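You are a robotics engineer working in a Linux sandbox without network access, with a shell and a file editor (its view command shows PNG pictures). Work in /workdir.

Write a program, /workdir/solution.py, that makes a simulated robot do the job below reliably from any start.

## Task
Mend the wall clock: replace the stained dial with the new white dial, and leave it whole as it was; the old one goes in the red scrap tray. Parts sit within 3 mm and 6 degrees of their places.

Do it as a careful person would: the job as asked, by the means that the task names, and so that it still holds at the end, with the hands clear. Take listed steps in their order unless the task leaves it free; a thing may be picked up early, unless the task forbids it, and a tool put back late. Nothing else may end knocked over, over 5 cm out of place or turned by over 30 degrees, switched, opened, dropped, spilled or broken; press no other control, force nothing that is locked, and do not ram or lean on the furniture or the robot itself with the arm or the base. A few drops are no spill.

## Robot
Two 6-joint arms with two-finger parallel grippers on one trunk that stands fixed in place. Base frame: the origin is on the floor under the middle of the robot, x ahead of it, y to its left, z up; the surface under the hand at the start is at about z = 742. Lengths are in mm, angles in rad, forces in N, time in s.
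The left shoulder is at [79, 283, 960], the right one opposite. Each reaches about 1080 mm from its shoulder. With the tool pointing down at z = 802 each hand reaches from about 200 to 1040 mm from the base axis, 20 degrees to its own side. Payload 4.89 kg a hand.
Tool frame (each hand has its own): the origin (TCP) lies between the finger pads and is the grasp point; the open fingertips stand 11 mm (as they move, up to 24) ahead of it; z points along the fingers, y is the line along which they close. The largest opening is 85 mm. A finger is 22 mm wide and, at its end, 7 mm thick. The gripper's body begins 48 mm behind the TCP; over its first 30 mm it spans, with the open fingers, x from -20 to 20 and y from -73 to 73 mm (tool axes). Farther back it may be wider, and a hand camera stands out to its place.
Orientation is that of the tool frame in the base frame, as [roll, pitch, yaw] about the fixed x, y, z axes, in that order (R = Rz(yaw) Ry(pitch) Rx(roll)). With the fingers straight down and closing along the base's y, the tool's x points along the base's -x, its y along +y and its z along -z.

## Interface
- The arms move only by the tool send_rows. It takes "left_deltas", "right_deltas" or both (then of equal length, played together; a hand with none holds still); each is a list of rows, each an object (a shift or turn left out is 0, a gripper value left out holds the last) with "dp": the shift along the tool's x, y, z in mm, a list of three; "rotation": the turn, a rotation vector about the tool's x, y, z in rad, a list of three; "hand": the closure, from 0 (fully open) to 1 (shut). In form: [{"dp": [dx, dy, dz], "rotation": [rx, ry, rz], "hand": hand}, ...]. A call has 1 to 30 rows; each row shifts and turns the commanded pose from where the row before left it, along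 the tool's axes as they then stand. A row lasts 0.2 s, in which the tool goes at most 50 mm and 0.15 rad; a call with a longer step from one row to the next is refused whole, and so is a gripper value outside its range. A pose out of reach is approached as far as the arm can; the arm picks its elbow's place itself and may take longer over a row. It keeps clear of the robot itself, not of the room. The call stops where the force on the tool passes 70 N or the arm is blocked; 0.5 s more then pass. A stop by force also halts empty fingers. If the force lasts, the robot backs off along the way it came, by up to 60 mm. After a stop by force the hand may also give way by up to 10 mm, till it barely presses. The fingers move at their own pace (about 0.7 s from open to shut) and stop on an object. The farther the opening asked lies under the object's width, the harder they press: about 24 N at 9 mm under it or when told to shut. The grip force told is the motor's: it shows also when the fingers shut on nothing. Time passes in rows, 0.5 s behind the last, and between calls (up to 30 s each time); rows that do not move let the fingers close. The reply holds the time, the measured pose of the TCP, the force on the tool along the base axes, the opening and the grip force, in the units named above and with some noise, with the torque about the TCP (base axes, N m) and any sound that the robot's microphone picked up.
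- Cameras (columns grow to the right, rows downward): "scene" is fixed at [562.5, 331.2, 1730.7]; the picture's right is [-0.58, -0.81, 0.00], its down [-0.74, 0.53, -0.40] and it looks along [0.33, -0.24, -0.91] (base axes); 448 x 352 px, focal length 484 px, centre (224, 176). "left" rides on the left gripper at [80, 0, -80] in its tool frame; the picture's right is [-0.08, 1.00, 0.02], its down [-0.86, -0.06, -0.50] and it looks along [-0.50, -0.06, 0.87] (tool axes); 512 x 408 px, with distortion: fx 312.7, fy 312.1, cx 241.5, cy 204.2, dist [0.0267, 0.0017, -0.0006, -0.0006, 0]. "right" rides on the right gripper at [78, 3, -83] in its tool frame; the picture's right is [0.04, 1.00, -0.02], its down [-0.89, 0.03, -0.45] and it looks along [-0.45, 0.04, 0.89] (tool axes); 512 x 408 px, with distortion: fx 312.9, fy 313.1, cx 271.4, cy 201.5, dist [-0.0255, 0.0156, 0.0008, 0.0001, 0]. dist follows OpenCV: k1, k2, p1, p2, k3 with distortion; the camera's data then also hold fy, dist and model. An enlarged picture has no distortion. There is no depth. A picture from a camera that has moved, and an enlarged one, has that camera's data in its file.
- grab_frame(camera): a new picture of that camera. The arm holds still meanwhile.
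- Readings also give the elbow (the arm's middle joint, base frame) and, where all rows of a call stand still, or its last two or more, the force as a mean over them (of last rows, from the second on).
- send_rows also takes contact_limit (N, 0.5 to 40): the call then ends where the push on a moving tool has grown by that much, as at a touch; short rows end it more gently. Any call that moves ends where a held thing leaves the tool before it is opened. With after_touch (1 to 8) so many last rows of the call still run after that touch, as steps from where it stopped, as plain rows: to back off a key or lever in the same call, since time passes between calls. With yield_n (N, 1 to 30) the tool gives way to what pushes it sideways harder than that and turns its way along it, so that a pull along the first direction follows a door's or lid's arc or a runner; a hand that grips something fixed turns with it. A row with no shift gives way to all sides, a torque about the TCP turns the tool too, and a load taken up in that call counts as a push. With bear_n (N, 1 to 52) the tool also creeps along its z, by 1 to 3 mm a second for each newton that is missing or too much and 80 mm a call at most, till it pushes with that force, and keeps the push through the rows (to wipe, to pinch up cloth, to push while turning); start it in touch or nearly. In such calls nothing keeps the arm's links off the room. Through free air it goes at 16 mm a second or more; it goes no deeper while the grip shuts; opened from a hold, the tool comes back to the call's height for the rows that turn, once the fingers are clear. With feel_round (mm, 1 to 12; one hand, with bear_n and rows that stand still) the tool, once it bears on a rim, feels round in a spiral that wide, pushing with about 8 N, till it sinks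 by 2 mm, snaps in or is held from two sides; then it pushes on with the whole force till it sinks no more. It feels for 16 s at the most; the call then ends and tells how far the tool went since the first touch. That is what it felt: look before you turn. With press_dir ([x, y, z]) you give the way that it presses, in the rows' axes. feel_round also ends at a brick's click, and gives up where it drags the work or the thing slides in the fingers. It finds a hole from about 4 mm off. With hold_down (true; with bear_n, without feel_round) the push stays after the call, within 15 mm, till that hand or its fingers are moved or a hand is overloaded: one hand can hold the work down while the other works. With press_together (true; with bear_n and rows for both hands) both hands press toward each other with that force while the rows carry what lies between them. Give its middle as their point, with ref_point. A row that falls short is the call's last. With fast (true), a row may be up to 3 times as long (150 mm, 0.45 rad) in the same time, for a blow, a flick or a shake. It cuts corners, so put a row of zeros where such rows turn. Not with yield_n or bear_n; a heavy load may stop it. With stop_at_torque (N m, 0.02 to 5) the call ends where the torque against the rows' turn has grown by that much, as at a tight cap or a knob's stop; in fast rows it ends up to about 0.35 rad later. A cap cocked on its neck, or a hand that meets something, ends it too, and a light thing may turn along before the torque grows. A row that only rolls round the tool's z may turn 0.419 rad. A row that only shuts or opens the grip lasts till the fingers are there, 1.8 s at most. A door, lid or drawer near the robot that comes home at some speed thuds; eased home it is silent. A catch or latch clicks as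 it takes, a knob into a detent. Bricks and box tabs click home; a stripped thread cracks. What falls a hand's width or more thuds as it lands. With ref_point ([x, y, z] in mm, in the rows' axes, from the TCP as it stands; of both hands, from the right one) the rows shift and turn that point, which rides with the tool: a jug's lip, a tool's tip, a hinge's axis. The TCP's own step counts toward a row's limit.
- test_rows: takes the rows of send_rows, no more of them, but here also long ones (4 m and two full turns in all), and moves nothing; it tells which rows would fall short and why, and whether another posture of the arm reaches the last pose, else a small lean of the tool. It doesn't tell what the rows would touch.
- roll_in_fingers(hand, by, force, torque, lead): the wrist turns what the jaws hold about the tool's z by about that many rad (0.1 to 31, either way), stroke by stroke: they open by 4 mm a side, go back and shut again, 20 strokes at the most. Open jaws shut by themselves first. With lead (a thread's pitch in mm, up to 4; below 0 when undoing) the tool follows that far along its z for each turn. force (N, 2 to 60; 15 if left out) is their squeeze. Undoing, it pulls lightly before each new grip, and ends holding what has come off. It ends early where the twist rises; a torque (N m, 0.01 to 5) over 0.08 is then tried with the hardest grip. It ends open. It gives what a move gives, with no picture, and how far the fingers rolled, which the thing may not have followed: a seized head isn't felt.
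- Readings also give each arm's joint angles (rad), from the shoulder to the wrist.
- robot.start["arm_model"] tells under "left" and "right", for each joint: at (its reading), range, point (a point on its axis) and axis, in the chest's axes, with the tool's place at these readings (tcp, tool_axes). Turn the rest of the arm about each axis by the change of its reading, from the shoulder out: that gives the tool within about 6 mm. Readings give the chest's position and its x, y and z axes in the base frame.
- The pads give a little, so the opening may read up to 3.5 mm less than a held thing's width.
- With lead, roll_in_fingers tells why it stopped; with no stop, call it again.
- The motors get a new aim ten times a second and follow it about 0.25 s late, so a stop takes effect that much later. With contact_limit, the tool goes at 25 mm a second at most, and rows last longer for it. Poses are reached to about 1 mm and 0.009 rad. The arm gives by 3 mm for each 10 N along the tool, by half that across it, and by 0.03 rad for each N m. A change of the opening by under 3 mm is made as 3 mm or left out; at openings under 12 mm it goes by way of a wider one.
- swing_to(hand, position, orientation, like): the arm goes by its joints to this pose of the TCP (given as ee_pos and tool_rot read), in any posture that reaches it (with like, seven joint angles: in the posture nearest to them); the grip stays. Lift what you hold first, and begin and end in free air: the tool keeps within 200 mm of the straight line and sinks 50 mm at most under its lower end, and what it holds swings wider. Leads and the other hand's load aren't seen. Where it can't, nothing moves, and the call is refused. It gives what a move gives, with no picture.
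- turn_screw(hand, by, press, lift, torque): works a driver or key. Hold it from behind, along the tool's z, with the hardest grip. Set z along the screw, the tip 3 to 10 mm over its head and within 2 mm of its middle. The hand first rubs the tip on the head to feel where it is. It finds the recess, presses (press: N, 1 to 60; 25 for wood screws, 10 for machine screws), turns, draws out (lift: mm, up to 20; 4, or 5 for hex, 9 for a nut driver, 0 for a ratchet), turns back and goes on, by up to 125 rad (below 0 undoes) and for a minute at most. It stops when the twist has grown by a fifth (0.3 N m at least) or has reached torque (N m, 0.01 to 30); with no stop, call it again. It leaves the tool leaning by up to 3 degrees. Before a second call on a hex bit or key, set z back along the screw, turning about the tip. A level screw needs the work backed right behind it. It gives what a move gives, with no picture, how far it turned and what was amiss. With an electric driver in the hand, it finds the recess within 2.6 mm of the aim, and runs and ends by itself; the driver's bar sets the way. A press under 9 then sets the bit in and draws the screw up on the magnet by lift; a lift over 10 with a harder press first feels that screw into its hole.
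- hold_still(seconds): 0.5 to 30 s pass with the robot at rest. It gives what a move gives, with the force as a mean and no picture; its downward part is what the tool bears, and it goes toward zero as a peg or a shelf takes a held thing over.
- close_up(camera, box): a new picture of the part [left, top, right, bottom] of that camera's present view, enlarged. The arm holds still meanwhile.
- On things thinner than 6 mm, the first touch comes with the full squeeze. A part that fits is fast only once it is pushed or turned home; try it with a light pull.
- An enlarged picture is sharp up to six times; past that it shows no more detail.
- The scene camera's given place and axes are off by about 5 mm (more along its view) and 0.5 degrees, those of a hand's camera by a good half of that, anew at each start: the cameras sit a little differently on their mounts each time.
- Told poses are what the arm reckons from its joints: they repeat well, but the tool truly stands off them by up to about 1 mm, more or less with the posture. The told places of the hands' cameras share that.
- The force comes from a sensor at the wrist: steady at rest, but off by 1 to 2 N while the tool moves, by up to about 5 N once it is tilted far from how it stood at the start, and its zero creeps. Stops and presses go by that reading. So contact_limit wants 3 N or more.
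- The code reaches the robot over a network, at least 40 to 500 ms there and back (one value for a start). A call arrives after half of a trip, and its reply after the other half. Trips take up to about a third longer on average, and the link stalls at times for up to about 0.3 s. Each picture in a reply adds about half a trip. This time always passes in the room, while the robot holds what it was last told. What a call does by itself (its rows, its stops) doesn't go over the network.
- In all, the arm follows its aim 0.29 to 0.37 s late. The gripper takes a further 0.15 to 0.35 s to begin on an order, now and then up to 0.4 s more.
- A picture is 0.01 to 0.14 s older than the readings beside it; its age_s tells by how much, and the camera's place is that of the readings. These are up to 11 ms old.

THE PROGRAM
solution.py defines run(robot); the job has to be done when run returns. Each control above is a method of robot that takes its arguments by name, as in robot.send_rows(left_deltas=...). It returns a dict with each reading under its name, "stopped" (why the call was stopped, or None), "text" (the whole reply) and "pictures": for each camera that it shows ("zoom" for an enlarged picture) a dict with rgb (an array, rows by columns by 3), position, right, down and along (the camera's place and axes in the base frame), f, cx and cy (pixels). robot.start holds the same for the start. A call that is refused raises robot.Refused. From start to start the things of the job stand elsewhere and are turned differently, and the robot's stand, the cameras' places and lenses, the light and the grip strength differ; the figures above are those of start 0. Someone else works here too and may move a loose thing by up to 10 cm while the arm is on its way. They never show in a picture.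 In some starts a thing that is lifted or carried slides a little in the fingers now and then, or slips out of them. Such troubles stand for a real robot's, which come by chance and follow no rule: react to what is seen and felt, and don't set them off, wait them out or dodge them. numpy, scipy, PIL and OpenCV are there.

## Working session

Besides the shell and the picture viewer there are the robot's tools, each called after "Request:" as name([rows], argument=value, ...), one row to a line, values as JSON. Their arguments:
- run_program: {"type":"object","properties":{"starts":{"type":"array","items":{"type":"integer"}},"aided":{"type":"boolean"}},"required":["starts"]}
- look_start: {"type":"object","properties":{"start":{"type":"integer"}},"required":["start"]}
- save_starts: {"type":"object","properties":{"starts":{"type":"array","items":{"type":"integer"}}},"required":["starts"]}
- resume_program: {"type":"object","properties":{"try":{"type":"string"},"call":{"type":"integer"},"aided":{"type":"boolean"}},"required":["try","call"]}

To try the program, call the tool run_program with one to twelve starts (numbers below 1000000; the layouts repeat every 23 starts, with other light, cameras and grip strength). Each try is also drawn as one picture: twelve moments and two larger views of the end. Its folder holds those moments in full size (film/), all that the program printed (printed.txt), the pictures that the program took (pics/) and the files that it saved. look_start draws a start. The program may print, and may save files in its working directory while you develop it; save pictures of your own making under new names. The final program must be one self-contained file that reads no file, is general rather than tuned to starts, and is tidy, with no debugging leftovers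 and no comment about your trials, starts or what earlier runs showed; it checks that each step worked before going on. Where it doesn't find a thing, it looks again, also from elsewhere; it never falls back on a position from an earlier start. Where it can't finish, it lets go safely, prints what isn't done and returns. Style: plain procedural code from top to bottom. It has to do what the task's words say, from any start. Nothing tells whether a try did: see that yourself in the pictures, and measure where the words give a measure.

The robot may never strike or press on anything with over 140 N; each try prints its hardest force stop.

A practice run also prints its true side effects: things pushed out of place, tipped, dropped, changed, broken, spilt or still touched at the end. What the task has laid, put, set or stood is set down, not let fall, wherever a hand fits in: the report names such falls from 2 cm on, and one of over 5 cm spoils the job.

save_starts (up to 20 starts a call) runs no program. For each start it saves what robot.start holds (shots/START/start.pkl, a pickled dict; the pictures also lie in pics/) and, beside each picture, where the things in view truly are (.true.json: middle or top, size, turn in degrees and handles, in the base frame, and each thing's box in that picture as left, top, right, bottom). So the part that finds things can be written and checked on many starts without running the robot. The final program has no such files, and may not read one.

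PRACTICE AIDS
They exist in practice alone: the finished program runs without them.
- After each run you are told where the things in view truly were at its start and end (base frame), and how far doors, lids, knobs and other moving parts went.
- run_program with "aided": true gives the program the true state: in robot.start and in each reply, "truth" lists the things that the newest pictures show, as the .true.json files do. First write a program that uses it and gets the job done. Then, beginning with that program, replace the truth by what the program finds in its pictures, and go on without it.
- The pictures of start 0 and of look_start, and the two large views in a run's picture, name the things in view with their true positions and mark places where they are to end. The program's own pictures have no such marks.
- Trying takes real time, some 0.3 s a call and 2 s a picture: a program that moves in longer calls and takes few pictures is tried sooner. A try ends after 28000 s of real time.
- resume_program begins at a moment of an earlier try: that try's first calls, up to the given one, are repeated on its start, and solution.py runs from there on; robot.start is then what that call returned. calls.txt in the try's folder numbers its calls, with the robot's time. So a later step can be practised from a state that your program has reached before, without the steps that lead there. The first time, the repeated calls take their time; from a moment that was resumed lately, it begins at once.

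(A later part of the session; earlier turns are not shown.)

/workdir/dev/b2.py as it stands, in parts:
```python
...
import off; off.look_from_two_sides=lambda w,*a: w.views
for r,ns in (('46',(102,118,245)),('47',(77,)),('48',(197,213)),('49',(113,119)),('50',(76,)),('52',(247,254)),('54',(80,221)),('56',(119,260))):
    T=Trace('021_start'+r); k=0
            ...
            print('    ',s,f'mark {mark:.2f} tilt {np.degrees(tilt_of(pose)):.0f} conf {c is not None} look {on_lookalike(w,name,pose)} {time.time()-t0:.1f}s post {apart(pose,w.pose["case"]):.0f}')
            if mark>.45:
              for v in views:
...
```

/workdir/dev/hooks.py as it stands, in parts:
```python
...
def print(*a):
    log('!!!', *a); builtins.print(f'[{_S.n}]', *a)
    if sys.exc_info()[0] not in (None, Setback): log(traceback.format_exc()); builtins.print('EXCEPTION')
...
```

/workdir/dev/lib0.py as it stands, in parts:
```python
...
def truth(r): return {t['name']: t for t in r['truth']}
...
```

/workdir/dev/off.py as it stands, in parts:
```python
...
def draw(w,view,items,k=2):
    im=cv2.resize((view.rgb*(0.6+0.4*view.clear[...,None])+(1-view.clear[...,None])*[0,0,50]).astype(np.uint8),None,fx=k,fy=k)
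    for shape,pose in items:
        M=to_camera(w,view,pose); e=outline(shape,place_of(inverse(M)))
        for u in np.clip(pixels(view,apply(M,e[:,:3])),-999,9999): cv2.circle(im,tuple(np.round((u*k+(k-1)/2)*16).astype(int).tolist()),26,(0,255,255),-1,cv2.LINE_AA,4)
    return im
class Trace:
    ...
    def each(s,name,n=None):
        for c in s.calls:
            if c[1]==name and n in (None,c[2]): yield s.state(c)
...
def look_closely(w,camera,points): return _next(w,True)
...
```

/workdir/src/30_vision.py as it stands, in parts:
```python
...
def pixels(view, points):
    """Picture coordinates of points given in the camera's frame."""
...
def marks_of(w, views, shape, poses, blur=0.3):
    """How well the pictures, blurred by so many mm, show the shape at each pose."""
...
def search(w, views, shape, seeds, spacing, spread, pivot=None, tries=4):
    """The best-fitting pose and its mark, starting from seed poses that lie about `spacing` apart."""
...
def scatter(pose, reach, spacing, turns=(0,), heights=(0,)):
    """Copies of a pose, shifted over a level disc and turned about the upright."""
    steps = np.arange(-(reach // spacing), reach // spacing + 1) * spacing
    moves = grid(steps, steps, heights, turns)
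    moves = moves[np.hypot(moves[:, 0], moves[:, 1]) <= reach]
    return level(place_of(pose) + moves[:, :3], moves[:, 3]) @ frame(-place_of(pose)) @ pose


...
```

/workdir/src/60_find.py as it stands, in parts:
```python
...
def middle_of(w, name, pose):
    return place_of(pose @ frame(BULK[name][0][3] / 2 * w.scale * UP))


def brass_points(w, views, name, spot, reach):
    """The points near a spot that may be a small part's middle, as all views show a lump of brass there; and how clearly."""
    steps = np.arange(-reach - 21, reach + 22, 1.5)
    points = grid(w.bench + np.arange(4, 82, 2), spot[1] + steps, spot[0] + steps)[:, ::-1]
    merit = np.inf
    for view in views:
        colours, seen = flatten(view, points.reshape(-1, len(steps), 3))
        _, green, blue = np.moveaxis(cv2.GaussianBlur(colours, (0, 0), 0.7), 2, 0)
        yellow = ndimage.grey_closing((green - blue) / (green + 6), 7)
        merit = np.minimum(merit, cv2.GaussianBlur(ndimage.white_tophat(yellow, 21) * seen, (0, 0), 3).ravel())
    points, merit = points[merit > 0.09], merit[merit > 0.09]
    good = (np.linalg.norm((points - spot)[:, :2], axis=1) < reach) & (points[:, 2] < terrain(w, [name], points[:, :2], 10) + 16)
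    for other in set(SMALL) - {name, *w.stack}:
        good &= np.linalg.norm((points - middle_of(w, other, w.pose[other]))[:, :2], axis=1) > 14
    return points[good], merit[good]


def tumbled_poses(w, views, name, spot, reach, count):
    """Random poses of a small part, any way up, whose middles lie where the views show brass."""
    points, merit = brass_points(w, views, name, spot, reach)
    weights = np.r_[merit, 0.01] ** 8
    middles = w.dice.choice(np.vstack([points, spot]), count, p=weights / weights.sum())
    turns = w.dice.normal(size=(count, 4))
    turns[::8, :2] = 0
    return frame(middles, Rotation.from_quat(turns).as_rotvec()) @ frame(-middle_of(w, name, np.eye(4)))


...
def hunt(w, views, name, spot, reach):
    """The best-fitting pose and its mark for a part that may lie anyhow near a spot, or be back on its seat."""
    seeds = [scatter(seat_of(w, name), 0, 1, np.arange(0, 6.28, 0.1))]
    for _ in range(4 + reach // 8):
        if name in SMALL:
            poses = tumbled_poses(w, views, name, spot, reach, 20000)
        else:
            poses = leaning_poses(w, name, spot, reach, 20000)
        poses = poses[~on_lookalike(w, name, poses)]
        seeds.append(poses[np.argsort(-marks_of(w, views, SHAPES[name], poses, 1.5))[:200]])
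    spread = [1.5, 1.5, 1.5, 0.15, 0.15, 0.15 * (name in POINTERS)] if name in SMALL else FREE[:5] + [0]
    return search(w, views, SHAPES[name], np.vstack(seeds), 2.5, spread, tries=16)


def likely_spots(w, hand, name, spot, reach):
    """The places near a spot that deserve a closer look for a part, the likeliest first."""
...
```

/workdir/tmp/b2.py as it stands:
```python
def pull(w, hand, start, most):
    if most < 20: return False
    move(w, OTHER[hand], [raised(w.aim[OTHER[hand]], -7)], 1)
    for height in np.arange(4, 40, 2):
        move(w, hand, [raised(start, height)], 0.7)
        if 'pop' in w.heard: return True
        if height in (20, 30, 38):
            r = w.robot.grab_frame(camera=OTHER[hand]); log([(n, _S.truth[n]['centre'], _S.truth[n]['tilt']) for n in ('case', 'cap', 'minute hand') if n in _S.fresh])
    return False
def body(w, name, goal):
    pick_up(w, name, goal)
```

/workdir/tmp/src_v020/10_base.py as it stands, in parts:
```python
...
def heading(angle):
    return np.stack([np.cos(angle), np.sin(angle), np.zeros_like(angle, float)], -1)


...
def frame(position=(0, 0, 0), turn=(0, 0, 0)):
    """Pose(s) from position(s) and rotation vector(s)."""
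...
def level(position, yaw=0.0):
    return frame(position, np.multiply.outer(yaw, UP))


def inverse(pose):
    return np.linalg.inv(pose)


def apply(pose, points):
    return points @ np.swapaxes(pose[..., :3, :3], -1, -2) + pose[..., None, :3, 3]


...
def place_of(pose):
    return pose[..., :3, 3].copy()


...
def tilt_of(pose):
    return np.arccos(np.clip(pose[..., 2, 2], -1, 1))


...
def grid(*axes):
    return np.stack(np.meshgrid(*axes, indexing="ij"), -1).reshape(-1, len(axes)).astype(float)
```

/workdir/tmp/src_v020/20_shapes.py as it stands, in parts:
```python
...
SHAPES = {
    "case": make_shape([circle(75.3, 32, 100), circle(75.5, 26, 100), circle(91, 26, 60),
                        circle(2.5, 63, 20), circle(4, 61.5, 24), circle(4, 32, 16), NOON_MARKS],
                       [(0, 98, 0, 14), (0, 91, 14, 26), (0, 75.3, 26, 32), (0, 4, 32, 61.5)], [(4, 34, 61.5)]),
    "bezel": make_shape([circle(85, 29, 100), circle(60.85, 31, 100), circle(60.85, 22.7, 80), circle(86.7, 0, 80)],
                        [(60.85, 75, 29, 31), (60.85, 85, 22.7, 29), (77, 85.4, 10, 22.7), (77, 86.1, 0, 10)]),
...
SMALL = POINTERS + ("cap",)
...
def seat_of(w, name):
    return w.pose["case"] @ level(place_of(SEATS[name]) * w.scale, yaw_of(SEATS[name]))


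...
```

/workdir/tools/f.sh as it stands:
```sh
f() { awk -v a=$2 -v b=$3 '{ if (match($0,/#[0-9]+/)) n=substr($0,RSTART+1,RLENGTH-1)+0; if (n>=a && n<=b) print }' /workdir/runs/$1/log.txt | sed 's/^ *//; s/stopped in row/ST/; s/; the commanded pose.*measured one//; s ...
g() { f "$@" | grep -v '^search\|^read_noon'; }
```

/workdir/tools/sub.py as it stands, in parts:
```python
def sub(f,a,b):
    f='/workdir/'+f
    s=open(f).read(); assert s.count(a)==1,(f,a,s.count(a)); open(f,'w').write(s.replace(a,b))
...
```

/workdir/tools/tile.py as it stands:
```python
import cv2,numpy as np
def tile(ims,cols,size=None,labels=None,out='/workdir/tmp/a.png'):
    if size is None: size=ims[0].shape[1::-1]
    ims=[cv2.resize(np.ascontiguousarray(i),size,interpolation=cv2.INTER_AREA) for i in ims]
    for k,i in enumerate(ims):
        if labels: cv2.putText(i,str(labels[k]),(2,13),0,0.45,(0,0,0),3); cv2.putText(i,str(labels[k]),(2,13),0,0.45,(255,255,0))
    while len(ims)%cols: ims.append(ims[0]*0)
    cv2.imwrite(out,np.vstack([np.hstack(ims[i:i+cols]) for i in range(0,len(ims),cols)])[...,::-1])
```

View /workdir/tmp/a.png

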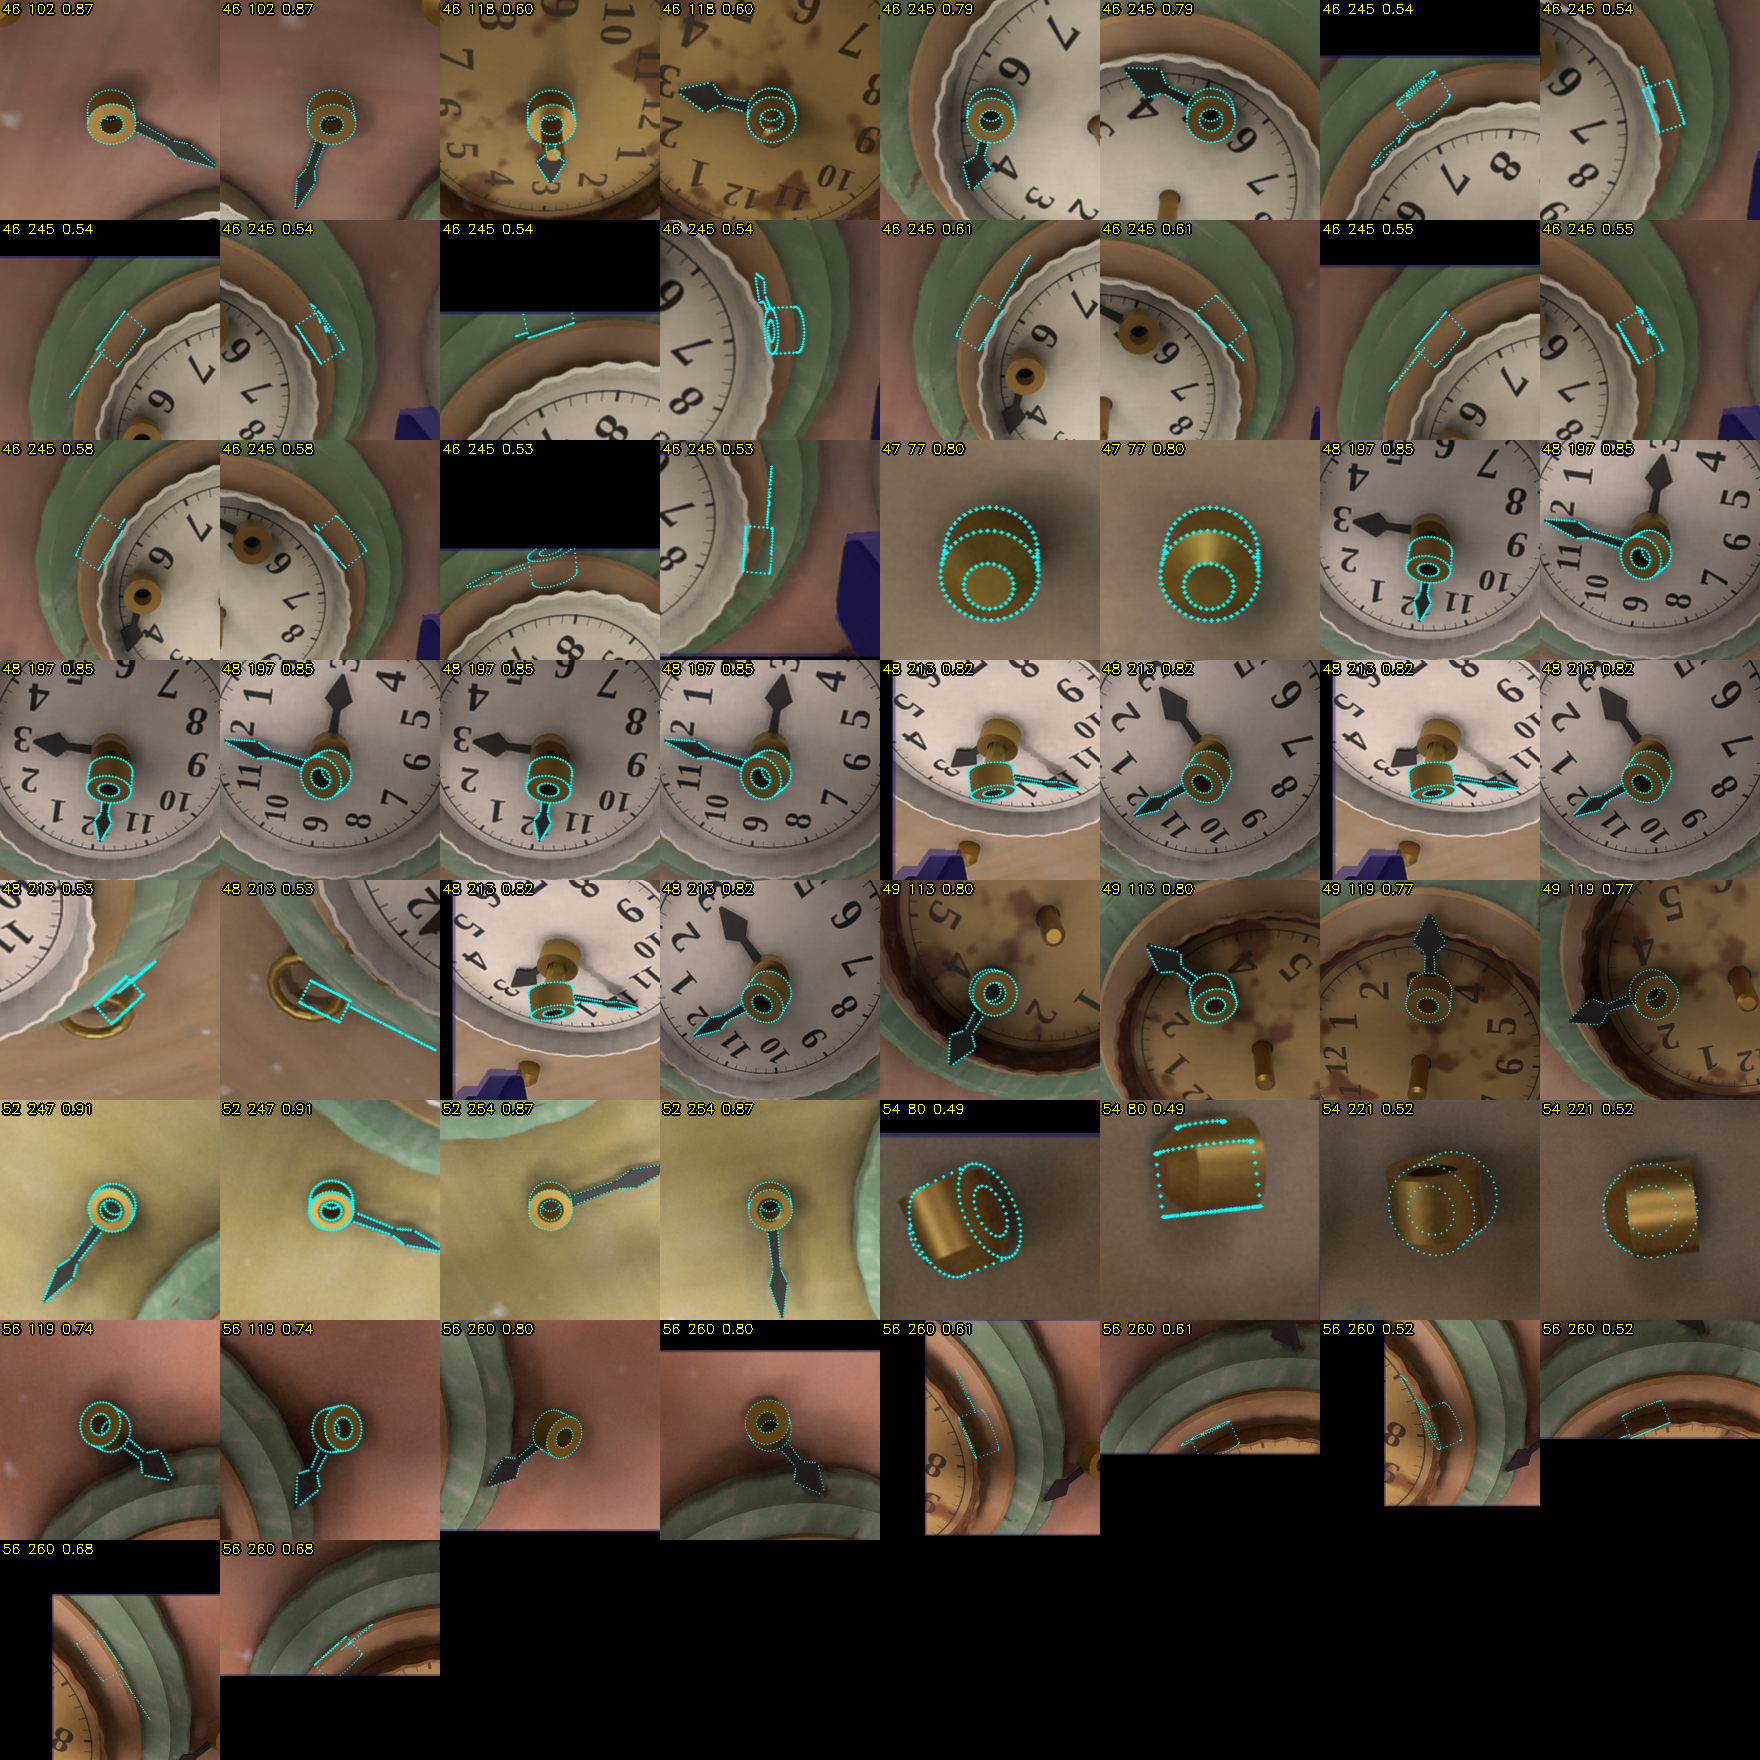

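```bash
cd /workdir/dev; cat > b3.py <<'E'
from off import *
ims=[];lab=[]
def crop(w,v,name,pose,l):
    im=draw(w,v,[(SHAPES[name],pose)]); P=apply(inverse(v.pose),place_of(pose)[None]); u=(pixels(v,P)[0]*2).astype(int); h=int(2*v.fx/P[0,2]*(20 if name=='cap' else 45))
    im=np.pad(im,((h,h),(h,h),(0,0)))[u[1]:u[1]+2*h,u[0]:u[0]+2*h]; ims.append(cv2.resize(im,(300,300),interpolation=cv2.INTER_AREA)); lab.append(l)
T=Trace('021_start54')
for w,hand,name,spot,reach in T.each('hunt'):
        views=[look_closely(w,hand,0) for _ in range(2)]
        if w.n not in (80,221): continue
        c=np.array([847.7,307,w.bench+8*w.scale])
        g=grid(np.arange(-3,3.1,.75),np.arange(-3,3.1,.75),[0],np.arange(0,6.28,.1))
        seeds=level(c+g[:,:3],g[:,3])@frame(turn=(1.57,0,0))@frame(-middle_of(w,name,np.eye(4)))
        pose,mark=search(w,views,SHAPES[name],seeds,1,[.5,.5,.5,.04,.04,0],tries=6)
        print(w.n,mark,np.degrees(tilt_of(pose)),middle_of(w,name,pose),[marks_of(w,views,SHAPES[name],pose[None],b)[0] for b in (.3,.7,1.5)])
        for v in views: crop(w,v,name,pose,f'{mark:.2f}')
        P,M=brass_points(w,views,name,c,14); print(P[M.argmax()],(P*M[:,None]**8).sum(0)/(M**8).sum(),np.sqrt(np.cov(P.T,aweights=M**8).diagonal()))
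        S=tumbled_poses(w,views,name,c,14,20000); m=marks_of(w,views,SHAPES[name],S,1.5); print(np.sort(m)[-5:],np.degrees(tilt_of(S[np.argsort(m)[-5:]])))
tile(ims,4,(300,300),lab)
E
python3 b3.py
```

```text
80 0.5361744910478592 88.66825641957918 [848.3 306.1 744.2] [np.float64(0.5361744910478592), np.float64(0.4811194986104965), np.float64(0.31987521052360535)]
[847.2  306.5  738.54] [847.51 307.18 742.63] [2.64 2.57 3.22]
[0.58 0.59 0.59 0.59 0.6 ] [161.69 141.64 145.25 145.67 146.09]
221 0.6194170713424683 89.1630947288178 [847.89 306.91 744.1 ] [np.float64(0.6194170713424683), np.float64(0.569437712430954), np.float64(0.43251556158065796)]
[848.7  306.5  738.54] [847.43 307.16 742.5 ] [2.82 2.57 3.11]
[0.58 0.59 0.59 0.59 0.59] [156.4  131.08 161.95 150.56 177.76]
```

View /workdir/tmp/a.png

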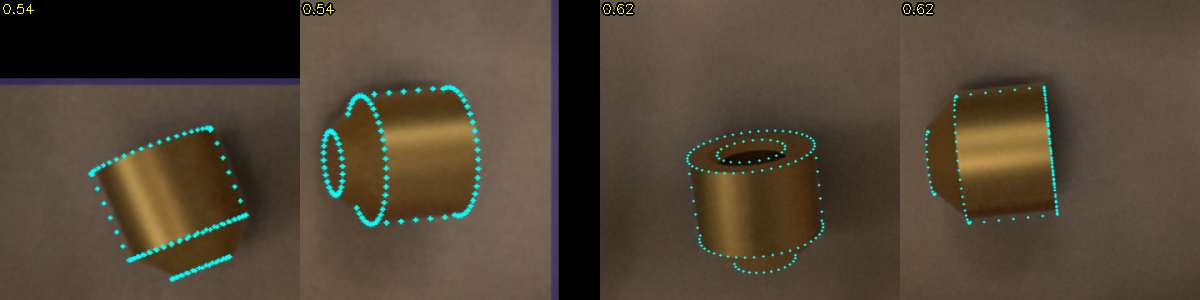

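```bash
cd /workdir; cat > /tmp/e.py <<'E'
import sys; sys.path.insert(0,'tools')
from sub import *
sub('src/60_find.py','''        yellow = ndimage.grey_closing((green - blue) / (green + 6), 7)
        merit = np.minimum(merit, cv2.GaussianBlur(ndimage.white_tophat(yellow, 21) * seen, (0, 0), 3).ravel())
    points, merit = points[merit > 0.09], merit[merit > 0.09]
''','''        yellow = ndimage.grey_opening(ndimage.grey_closing((green - blue) / (green + 6), 7), 5)
        patches = cv2.GaussianBlur(ndimage.white_tophat(yellow, 21) * seen, (0, 0), 3)
        bands = [np.minimum(np.roll(patches, shift, (0, 1)), np.roll(patches, -shift, (0, 1)))
                 for shift in np.round(13 * heading(np.arange(8) * np.pi / 8)[:, :2]).astype(int)]
        merit = np.minimum(merit, (patches - np.max(bands, axis=0)).ravel())
    points, merit = points[merit > 0.08], merit[merit > 0.08]
''')
sub('src/60_find.py','''    seeds = [scatter(seat_of(w, name), 0, 1, np.arange(0, 6.28, 0.1))]
''','''    seeds, spacing = [scatter(seat_of(w, name), 0, 1, np.arange(0, 6.28, 0.1))], 1.2 if name == "cap" else 2.5
''')
sub('src/60_find.py','poses, 1.5))[:200])','poses, 0.6 * spacing))[:400])')
sub('src/60_find.py','np.vstack(seeds), 2.5, spread, tries=16)','np.vstack(seeds), spacing, spread, tries=int(40 / spacing))')
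sub('src/60_find.py','spread = [1.5, 1.5, 1.5, 0.15','spread = [1, 1, 1, 0.15')
sub('src/60_find.py','0.01] ** 8','0.01] ** 12')
sub('src/60_find.py','p=weights / weights.sum())','p=weights / weights.sum()) + w.dice.uniform(-0.8, 0.8, (count, 3))')
E
python3 /tmp/e.py; cd dev; sed -i "s/('50',(76,))/('50',(76,77,78))/; s/if mark>.45:/if mark>.45 and name=='cap':/" b2.py;  python3 b2.py; cat > b4.py <<'E'
from off import *
import off; off.look_from_two_sides=lambda w,*a: w.views
for r in '46 47 48 49 50 52 54 56'.split():
    T=Trace('021_start'+r); out=[]
    for w,hand,name,spot,reach in T.each('hunt'):
        if name not in SMALL: continue
        w.views=views=[look_closely(w,hand,0) for _ in range(2)]
        t=[v.truth[name] for v in views if name in v.truth]
        c=np.array(t[0]['centre']) if t else np.zeros(3)
        L=likely_spots(w,hand,name,spot,reach); P,M=brass_points(w,views,name,spot,reach)
        def tag(p):
            if np.linalg.norm((p-place_of(w.pose['case']))[:2])<20: return 'post'
            if np.linalg.norm(p-c)<(8 if name=='cap' else 19 if name[0]=='h' else 27): return 'TRUE'
            if np.linalg.norm(p-apply(w.pose['case'],np.array([[112*w.scale,0,12]]))[0])<22: return 'loop'
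            return 'x%d,%d'%tuple(p[:2])
        out.append(('*' if np.linalg.norm((c-spot)[:2])<reach else '')+f'[{w.n}]'+','.join(f'{tag(p)}:{M[np.linalg.norm(P-p,axis=1).argmin()]:.2f}' for p in L))
    print(r,' '.join(o for o in out if o[0]=='*' or o[-1]!=']'))
E
python3 b4.py
```

```text
46 102 minute hand [813.0, -108.0, 747.0] 0
     [ 788.61 -103.37  746.97] mark 0.87 tilt 0 conf True look False 2.8s post 163
46 118 hour hand [853.0, 31.0, 784.0] 0
     [855.41  46.32 774.97] mark 0.60 tilt 0 conf True look False 2.8s post 0
46 245 hour hand [811.0, 18.0, 784.0] 0
     [809.71  31.17 784.97] mark 0.79 tilt 1 conf True look False 2.8s post 45
47 77 cap [806.0, 60.0, 749.0] 0
     [806.81  59.56 744.79] mark 0.80 tilt 0 conf True look False 2.1s post 134
48 197 minute hand [842.0, -50.0, 798.0] 26
     [831.56 -38.74 782.81] mark 0.85 tilt 27 conf True look False 2.7s post 1
     [830.06 -58.24 802.81] mark 0.85 tilt 27 conf True look False 2.6s post 1
     [810.56 -58.24 804.81] mark 0.85 tilt 27 conf True look False 2.5s post 1
     [815.06 -41.74 798.81] mark 0.85 tilt 27 conf True look False 2.5s post 1
48 213 minute hand [842.0, -50.0, 798.0] 26
     [822.16 -33.27 790.81] mark 0.82 tilt 26 conf True look False 2.5s post 1
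     [834.16 -51.27 798.81] mark 0.82 tilt 26 conf True look False 2.4s post 1
     [817.66 -49.77 786.81] mark 0.82 tilt 26 conf True look False 2.3s post 1
49 113 hour hand [825.0, 101.0, 776.0] 20
     [830.68 109.99 768.27] mark 0.80 tilt 20 conf True look False 2.6s post 36
49 119 hour hand [825.0, 101.0, 776.0] 20
     [829.96 111.68 770.27] mark 0.77 tilt 20 conf True look False 2.7s post 36
52 247 minute hand [812.0, -10.0, 736.0] 180
     [788.97 -10.46 738.64] mark 0.91 tilt 179 conf True look False 2.7s post 133
     [790.47 112.54 790.64] mark 0.53 tilt 2 conf False look True 2.4s post 0
52 254 minute hand [812.0, -10.0, 736.0] 180
     [789.73 -11.85 736.64] mark 0.87 tilt 179 conf True look False 2.8s post 134
54 80 cap [848.0, 306.0, 743.0] 88
     [847.36 307.19 738.54] mark 0.50 tilt 114 conf True look False 2.3s post 151
54 221 cap [848.0, 306.0, 743.0] 88
     [847.7  307.86 738.54] mark 0.50 tilt 177 conf True look False 2.1s post 144
56 119 hour hand [655.0, 336.0, 753.0] 33
     [644.39 337.8  741.83] mark 0.74 tilt 33 conf True look False 2.5s post 111
56 260 hour hand [655.0, 336.0, 753.0] 33
     [643.85 337.98 743.83] mark 0.80 tilt 33 conf True look False 2.6s post 111
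     [669.35 286.98 775.83] mark 0.57 tilt 117 conf False look False 2.4s post 59
46 [95]TRUE:0.29 [102]TRUE:0.31 *[118]post:0.11 [124]post:0.12 *[245]TRUE:0.28 *[261]TRUE:0.28,x821,22:0.15 [276]TRUE:0.29 [293]x791,43:0.08 *[322]TRUE:0.30,x821,22:0.18,x794,41:0.11 [328]TRUE:0.28
47 *[77]TRUE:0.30 *[83]TRUE:0.30
48 *[197]post:0.19,post:0.08,post:0.08,post:0.24 [213]post:0.11 *[226]post:0.21,post:0.20,post:0.22,post:0.20
49 *[113]TRUE:0.14 *[119]TRUE:0.17 *[319]TRUE:0.35 *[325]TRUE:0.35
50 [119]post:0.25,post:0.23,post:0.22,post:0.14 [132]post:0.11
52 *[90]TRUE:0.17 *[96]TRUE:0.16 [114]TRUE:0.15 *[138]TRUE:0.17 *[144]TRUE:0.17 *[200]TRUE:0.17,x745,-16:0.09 *[206]TRUE:0.17 [247]TRUE:0.12 [254]TRUE:0.13 *[280]TRUE:0.13 [286]TRUE:0.14 *[354]TRUE:0.16 *[360]TRUE:0.15
54 *[87]TRUE:0.22 [135]TRUE:0.18,post:0.08,post:0.21 [202]post:0.08,post:0.18 *[215]TRUE:0.25 *[221]TRUE:0.24 *[228]TRUE:0.25,post:0.21 [241]post:0.27 [253]x794,-99:0.16,x830,-48:0.14,x810,-99:0.13,x677,-125:0.10,x683,-110:0.09,x813,-45:0.08,x672,45:0.08 [268]x828,-48:0.16,x798,-87:0.11 [284]x798,-98:0.16,x822,-41:0.14,x766,-66:0.11,x804,-68:0.08 [297]x800,-101:0.16,x823,-49:0.10,x839,-49:0.08 [303]x831,-55:0.08 [323]post:0.18,x652,44:0.10,post:0.28 [335]x659,-109:0.11,x642,33:0.09 [341]x648,37:0.11 [349]x649,38:0.12 [355]x645,32:0.10 [365]x646,37:0.10 [378]x646,36:0.11 [391]x831,-42:0.13,x790,54:0.09 [397]x809,-55:0.10 [404]post:0.19,post:0.18,x837,301:0.11,post:0.19,post:0.15 [433]post:0.23,post:0.23,post:0.25,post:0.14 [476]post:0.31,post:0.28,x830,156:0.09,post:0.18,post:0.18
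56 *[119]TRUE:0.38 [134]TRUE:0.30 [150]TRUE:0.08 [239]TRUE:0.27 [260]TRUE:0.10 *[270]TRUE:0.37 *[285]TRUE:0.37 [301]TRUE:0.13 [315]TRUE:0.12 [321]TRUE:0.23 *[328]TRUE:0.35,x724,197:0.13 [343]TRUE:0.32 [358]TRUE:0.10 *[371]TRUE:0.37 [402]TRUE:0.12 *[447]TRUE:0.37 [460]x889,268:0.15Traceback (most recent call last):
  File "/tmp/e.py", line 16, in <module>
    sub('src/60_find.py','poses, 1.5))[:200])','poses, 0.6 * spacing))[:400])')
    ~~~^^^^^^^^^^^^^^^^^^^^^^^^^^^^^^^^^^^^^^^^^^^^^^^^^^^^^^^^^^^^^^^^^^^^^^^^
  File "/workdir/tools/sub.py", line 3, in sub
    s=open(f).read(); assert s.count(a)==1,(f,a,s.count(a)); open(f,'w').write(s.replace(a,b))
                             ^^^^^^^^^^^^^
AssertionError: ('/workdir/src/60_find.py', 'poses, 1.5))[:200])', 0)
```

```bash
cd /workdir; cat > /tmp/e.py <<'E'
import sys; sys.path.insert(0,'tools')
from sub import *
sub('src/60_find.py','poses, 1.5))[:200]])','poses, 0.6 * spacing))[:400]])')
sub('src/60_find.py','np.vstack(seeds), 2.5, spread, tries=16)','np.vstack(seeds), spacing, spread, tries=int(40 / spacing))')
sub('src/60_find.py','spread = [1.5, 1.5, 1.5, 0.15','spread = [1, 1, 1, 0.15')
sub('src/60_find.py','0.01] ** 8','0.01] ** 12')
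sub('src/60_find.py','p=weights / weights.sum())','p=weights / weights.sum()) + w.dice.uniform(-0.8, 0.8, (count, 3))')
sub('src/60_find.py','''        patches = cv2.GaussianBlur(ndimage.white_tophat(yellow, 21) * seen''','''        patches = cv2.GaussianBlur(ndimage.white_tophat(np.maximum(yellow, np.percentile(yellow, 80)), 21) * seen''')
E
python3 /tmp/e.py; cd dev; python3 b2.py | grep -A1 cap; python3 b4.py | grep '^5[2-6]\|^49'
```

```text
47 77 cap [806.0, 60.0, 749.0] 0
     [806.81  59.56 744.79] mark 0.80 tilt 0 conf True look False 2.2s post 134
--
54 80 cap [848.0, 306.0, 743.0] 88
     [847.36 307.19 738.54] mark 0.54 tilt 89 conf True look False 3.3s post 142
54 221 cap [848.0, 306.0, 743.0] 88
     [847.7  307.86 738.54] mark 0.63 tilt 89 conf True look False 3.1s post 143
49 *[113]TRUE:0.14 *[119]TRUE:0.16 *[319]TRUE:0.34 *[325]TRUE:0.35
52 *[90]TRUE:0.13 *[96]TRUE:0.14 [114]TRUE:0.13 *[138]TRUE:0.15 *[144]TRUE:0.14 *[200]TRUE:0.15 *[206]TRUE:0.14 [247]TRUE:0.12 [254]TRUE:0.14 *[280]TRUE:0.12 [286]TRUE:0.13 *[354]TRUE:0.14 *[360]TRUE:0.13
54 *[87]TRUE:0.18 [135]TRUE:0.15,post:0.08,post:0.21 [202]post:0.08,post:0.18 *[215]TRUE:0.21 *[221]TRUE:0.23 *[228]TRUE:0.21,post:0.21 [241]post:0.27 [323]post:0.20,post:0.28 [404]post:0.19,post:0.18,x837,301:0.08,post:0.19,post:0.15 [433]post:0.23,post:0.23,post:0.25,post:0.14 [476]post:0.31,post:0.28,x830,156:0.09,post:0.18,post:0.18
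56 *[119]TRUE:0.24 [134]TRUE:0.23 [239]TRUE:0.17 *[270]TRUE:0.22 *[285]TRUE:0.22 [301]TRUE:0.13 [315]x639,328:0.10 [321]TRUE:0.20 *[328]TRUE:0.33,x722,198:0.12 [343]TRUE:0.24 *[371]TRUE:0.33 *[447]TRUE:0.33 [460]x889,268:0.15,loop:0.08
```

```bash
cd /workdir; sed -i 's/merit > 0.08\], merit\[merit > 0.08/merit > 0.07], merit[merit > 0.07/' src/60_find.py; cd dev; sed "s/^for r,ns in .*/for r,ns in (('50',(119,132)),('54',(135,202,228,241,404,433,476)),('56',(328,460))):/; s/if mark>.45 and name=='cap':/if mark>.42:/" b2.py > b5.py; python3 b5.py
```

```text
50 119 cap [793.0, -39.0, 747.0] 135
     [853.44 122.19 758.58] mark 0.48 tilt 22 conf True look False 3.2s post 5
     [827.94 135.69 794.58] mark 0.57 tilt 172 conf True look True 2.8s post 2
     [868.44 114.69 742.58] mark 0.32 tilt 68 conf False look False 3.1s post 15
     [836.94 122.19 780.58] mark 0.50 tilt 121 conf True look False 3.0s post 3
     [844.44 137.19 778.58] mark 0.56 tilt 173 conf True look True 2.8s post 2
50 132 cap [793.0, -39.0, 747.0] 135
     [960.44 159.69 748.58] mark 0.62 tilt 7 conf True look False 2.0s post 1
     [846.44 129.69 772.58] mark 0.62 tilt 7 conf True look False 2.9s post 1
54 135 cap [848.0, 306.0, 743.0] 88
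     [847.53 305.78 744.54] mark 0.65 tilt 174 conf True look False 2.7s post 142
     [796.53 182.78 784.54] mark 0.61 tilt 163 conf True look True 3.0s post 4
     [921.03 173.78 744.54] mark 0.50 tilt 14 conf True look False 2.4s post 3
     [933.03 160.28 746.54] mark 0.48 tilt 16 conf True look False 1.8s post 2
     [801.03 166.28 784.54] mark 0.64 tilt 165 conf True look True 3.0s post 2
54 202 cap [848.0, 306.0, 743.0] 88
     [788.3  171.46 770.54] mark 0.56 tilt 18 conf True look True 3.0s post 4
     [921.8  172.96 744.54] mark 0.43 tilt 17 conf True look False 2.3s post 2
     [920.3  145.96 742.54] mark 0.43 tilt 17 conf True look False 2.1s post 2
     [804.8  171.46 786.54] mark 0.56 tilt 18 conf True look True 3.1s post 4
54 228 cap [848.0, 306.0, 743.0] 88
     [793.3  181.16 784.54] mark 0.57 tilt 44 conf True look True 3.0s post 6
     [848.8  307.16 738.54] mark 0.66 tilt 87 conf True look False 3.3s post 143
     [812.8  160.16 758.54] mark 0.54 tilt 41 conf True look True 3.2s post 5
     [796.3  164.66 768.54] mark 0.56 tilt 179 conf True look True 3.3s post 3
     [809.8  176.66 772.54] mark 0.56 tilt 174 conf True look True 3.1s post 4
54 241 cap [848.0, 306.0, 743.0] 88
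     [817.8  171.46 754.54] mark 0.52 tilt 132 conf True look False 3.3s post 2
     [787.8  169.96 784.54] mark 0.50 tilt 145 conf True look True 3.1s post 5
     [802.8  177.46 770.54] mark 0.51 tilt 132 conf True look False 3.2s post 2
     [801.3  160.96 774.54] mark 0.51 tilt 131 conf True look False 3.2s post 2
54 404 cap [848.0, 306.0, 743.0] 88
     [848.67 306.31 740.54] mark 0.65 tilt 89 conf True look False 3.4s post 143
     [788.67 175.81 794.54] mark 0.58 tilt 149 conf True look True 3.0s post 6
     [815.67 162.31 746.54] mark 0.59 tilt 153 conf True look True 3.1s post 2
     [805.17 175.81 772.54] mark 0.57 tilt 32 conf True look True 2.9s post 1
     [799.17 160.81 776.54] mark 0.60 tilt 36 conf True look True 2.8s post 3
54 433 cap [848.0, 306.0, 743.0] 88
     [789.75 176.93 792.54] mark 0.58 tilt 175 conf True look True 2.9s post 3
     [815.25 161.93 750.54] mark 0.46 tilt 162 conf True look False 3.3s post 1
     [840.75 304.43 748.54] mark 0.64 tilt 91 conf True look False 3.4s post 142
     [806.25 175.43 776.54] mark 0.58 tilt 174 conf True look True 2.9s post 3
     [797.25 161.93 776.54] mark 0.58 tilt 173 conf True look True 3.0s post 3
54 476 cap [848.0, 306.0, 743.0] 88
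     [788.83 176.14 790.54] mark 0.61 tilt 171 conf True look True 2.9s post 5
     [815.83 162.64 754.54] mark 0.52 tilt 140 conf True look True 3.1s post 1
     [830.83 155.14 738.54] mark 0.32 tilt 121 conf False look False 3.2s post 21
     [835.33 300.64 748.54] mark 0.66 tilt 93 conf True look False 3.3s post 142
     [805.33 176.14 776.54] mark 0.62 tilt 175 conf True look True 3.1s post 3
     [799.33 161.14 774.54] mark 0.62 tilt 175 conf True look True 3.0s post 4
56 328 hour hand [655.0, 336.0, 753.0] 33
     [643.74 337.27 741.83] mark 0.78 tilt 32 conf True look False 2.7s post 111
     [732.24 196.27 777.83] mark 0.55 tilt 50 conf False look False 2.7s post 56
     [717.24 202.27 793.83] mark 0.49 tilt 71 conf True look False 2.7s post 47
     [745.74 187.27 763.83] mark 0.59 tilt 60 conf False look False 2.6s post 57
56 460 hour hand [655.0, 336.0, 753.0] 33
     [890.03 268.73 759.83] mark 0.37 tilt 57 conf False look False 2.8s post 174
     [825.53 267.23 745.83] mark 0.37 tilt 113 conf False look False 2.6s post 106
     [825.53 292.73 741.83] mark 0.38 tilt 89 conf False look False 2.5s post 111
```

View /workdir/tmp/a.png

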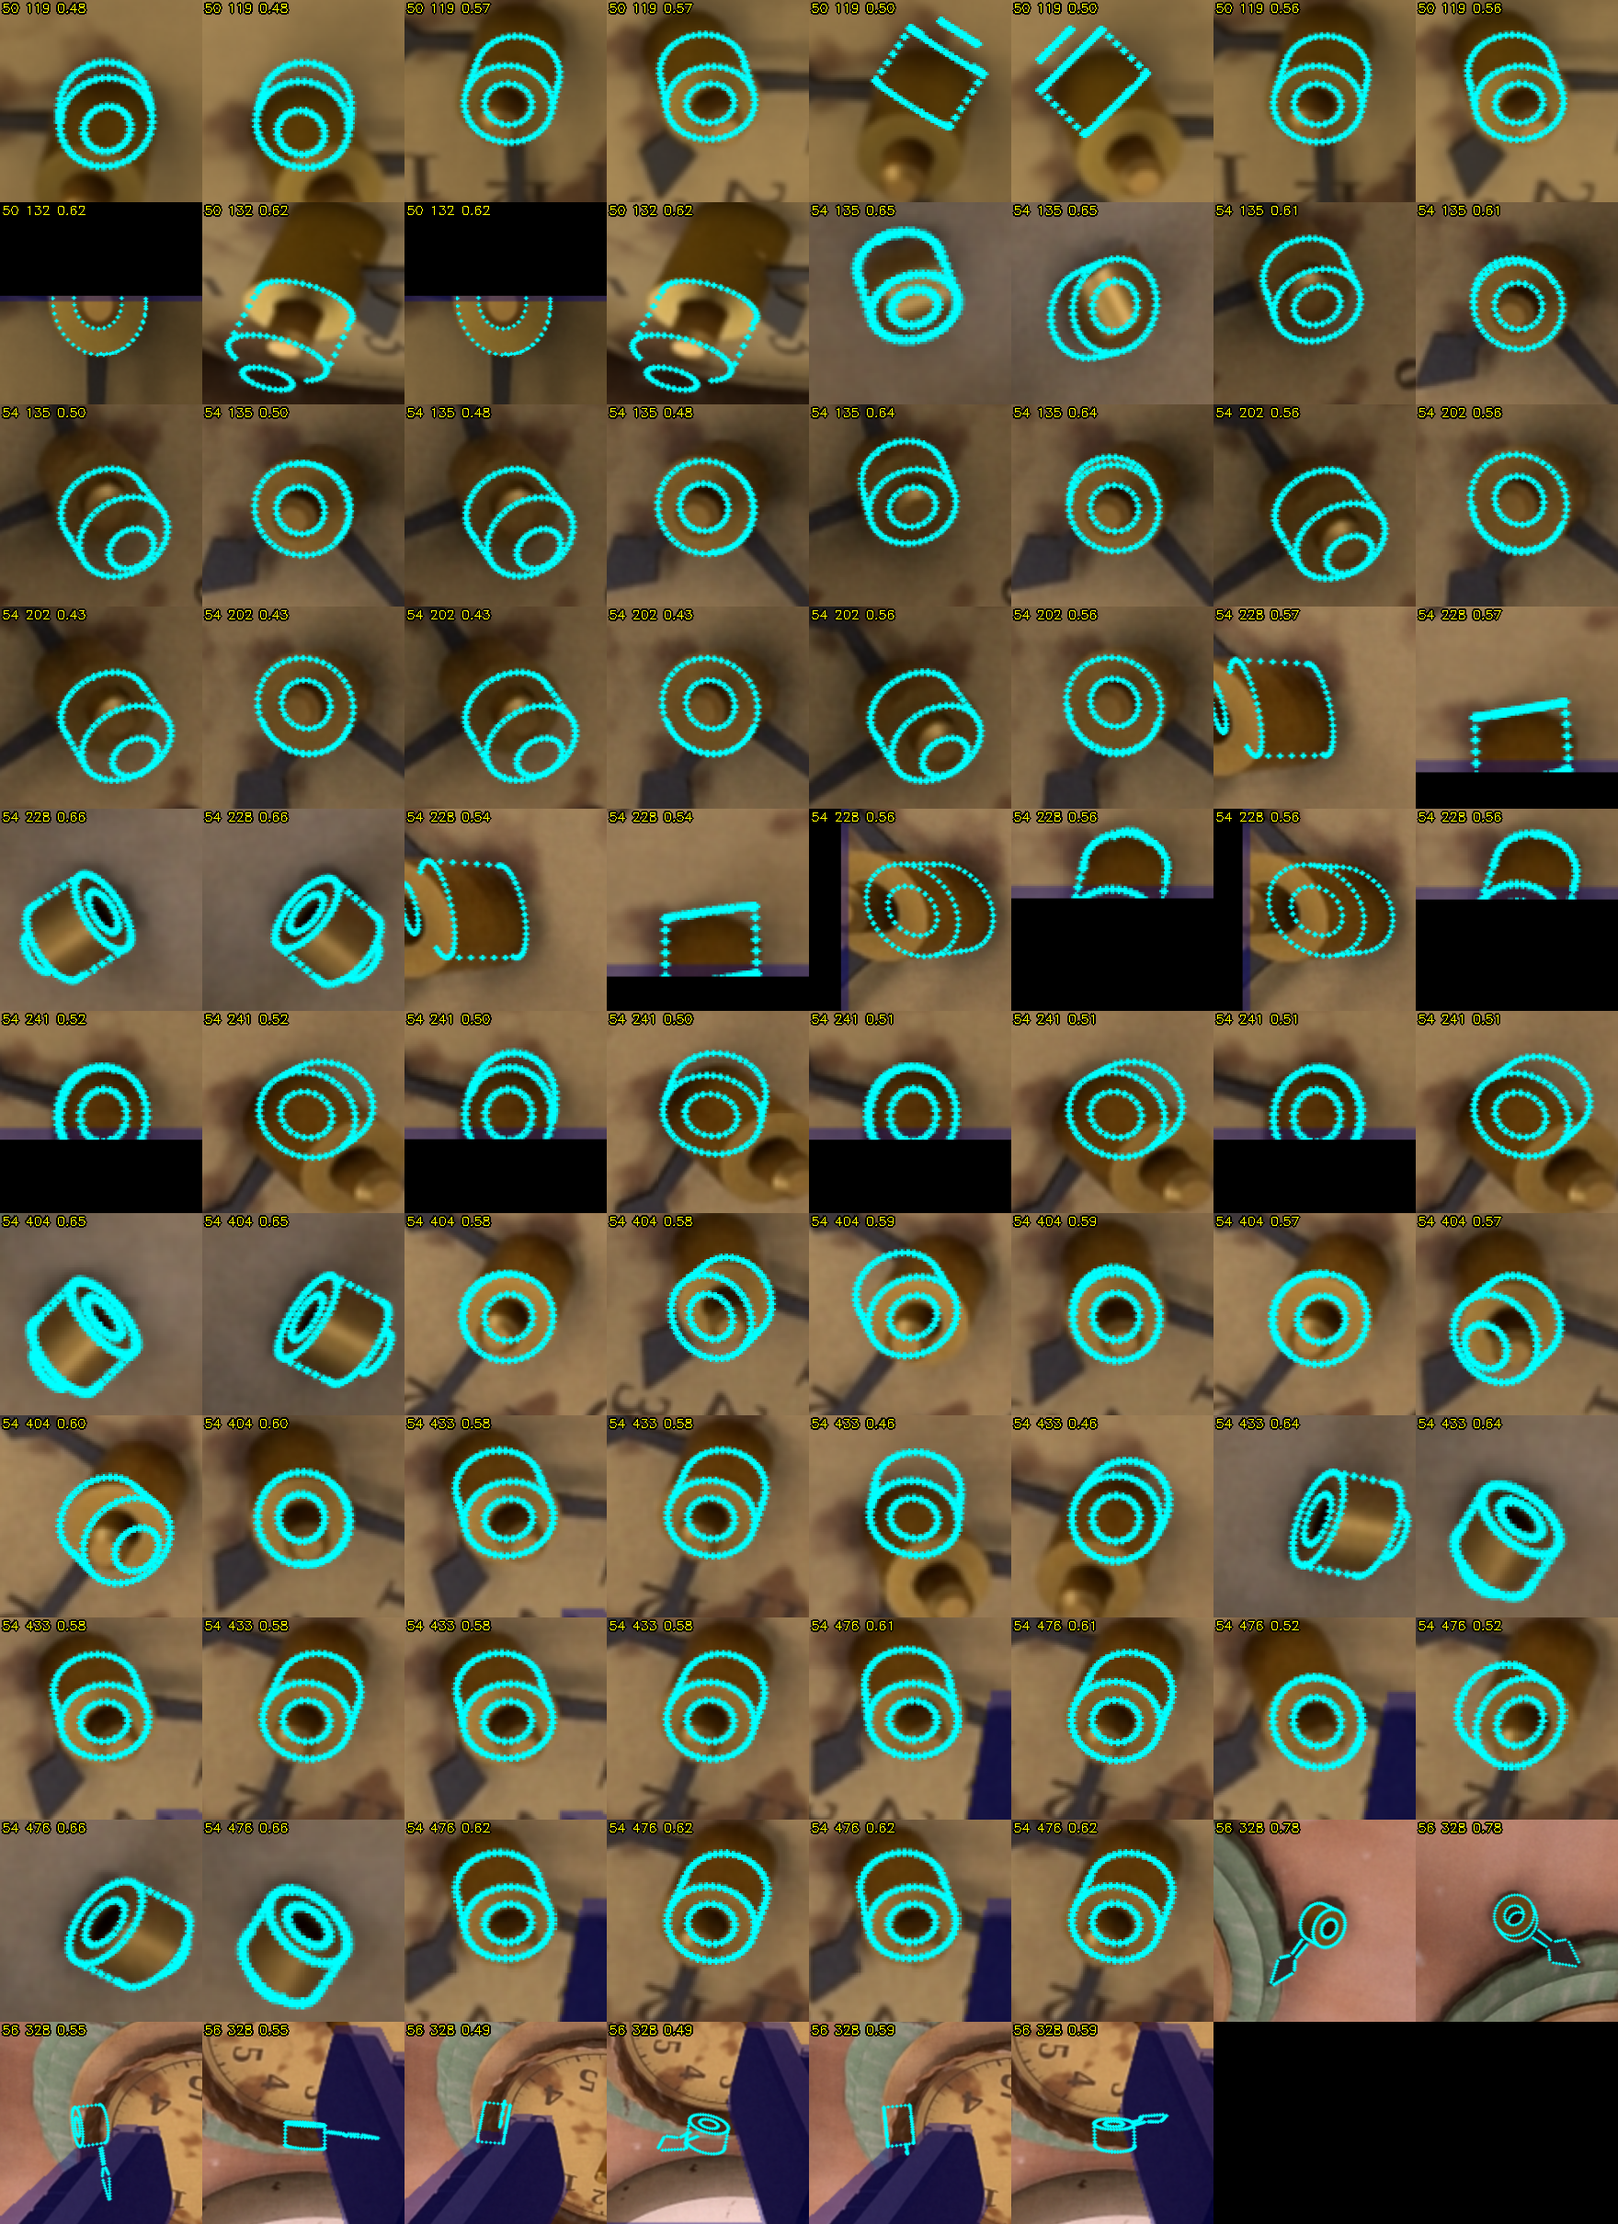

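```bash
cd /workdir; for p in cap "hour hand" "minute hand"; do echo "$p inspect:"; for r in runs/01[5-9]_* runs/02*; do grep -B2 "inspect .* $p at" $r/log.txt | grep 'search' | grep -v 'n=210' | tail -1 | sed 's/.*mark //'; done | sort | tr '\n' ' '; echo; echo "$p lying:";  for r in runs/016_* runs/02*; do grep -B2 "find_lying .* True $p at.*truetilt 0" $r/log.txt | grep 'n=1 ' | sed 's/.*mark //'; done | sort | head -8| tr '\n' ' '; echo; done;  echo grip; for r in runs/016_* runs/02*; do grep -B1 "measure_grip .* dial at" $r/log.txt | grep 'read_noon' | sed 's/.*match //'; done | sort | head -20| tr '\n' ' '; . tools/f.sh; f 021_start46 193 196
```

```text
cap inspect:
0.73 0.74 0.75 0.76 0.77 0.77 0.78 0.78 0.78 0.78 0.79 0.80 0.81 0.81 0.81 0.81 0.82 0.83 0.83 0.85 0.85 0.86 0.88 
cap lying:
0.66 0.72 0.73 0.78 0.78 0.79 0.80 0.80 
hour hand inspect:
0.78 0.79 0.80 0.80 0.81 0.82 0.82 0.82 0.83 0.83 0.83 0.83 0.83 0.84 0.84 0.85 0.85 0.85 0.85 0.86 0.86 0.87 0.89 0.90 
hour hand lying:
0.60 0.61 0.64 0.77 0.78 0.79 0.80 0.81 
minute hand inspect:
0.71 0.72 0.72 0.73 0.73 0.74 0.74 0.74 0.75 0.75 0.76 0.76 0.76 0.76 0.77 0.77 0.78 0.78 0.79 0.79 0.79 0.79 0.81 
minute hand lying:
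0.68 0.70 0.79 0.80 0.82 0.82 0.83 0.83 
grip
0.21 0.46 0.60 0.61 0.61 0.61 0.62 0.62 0.62 0.62 0.62 0.62 0.63 0.63 0.63 0.63 0.63 0.63 0.63 0.63 #195 t=369 r 7r p=[903.4,-2.5,863.2] F=[0.1,-0.6,-0.8] gap=3.2/69 
search v61 n=1 mark 0.51
search v61 n=3213 mark 0.54
read_noon v61 match 0.21
measure_grip False white dial at [852.53 43.91 832.44] yaw -8.6 tilt 0.6 ERR [0.47 0.12 0.44] yaw 0.4 truetilt 1 intool [10.22 60.66 44.19]
!!! Setback: the white dial is not to be seen in the fingers
-- set_down
-- line_up
```

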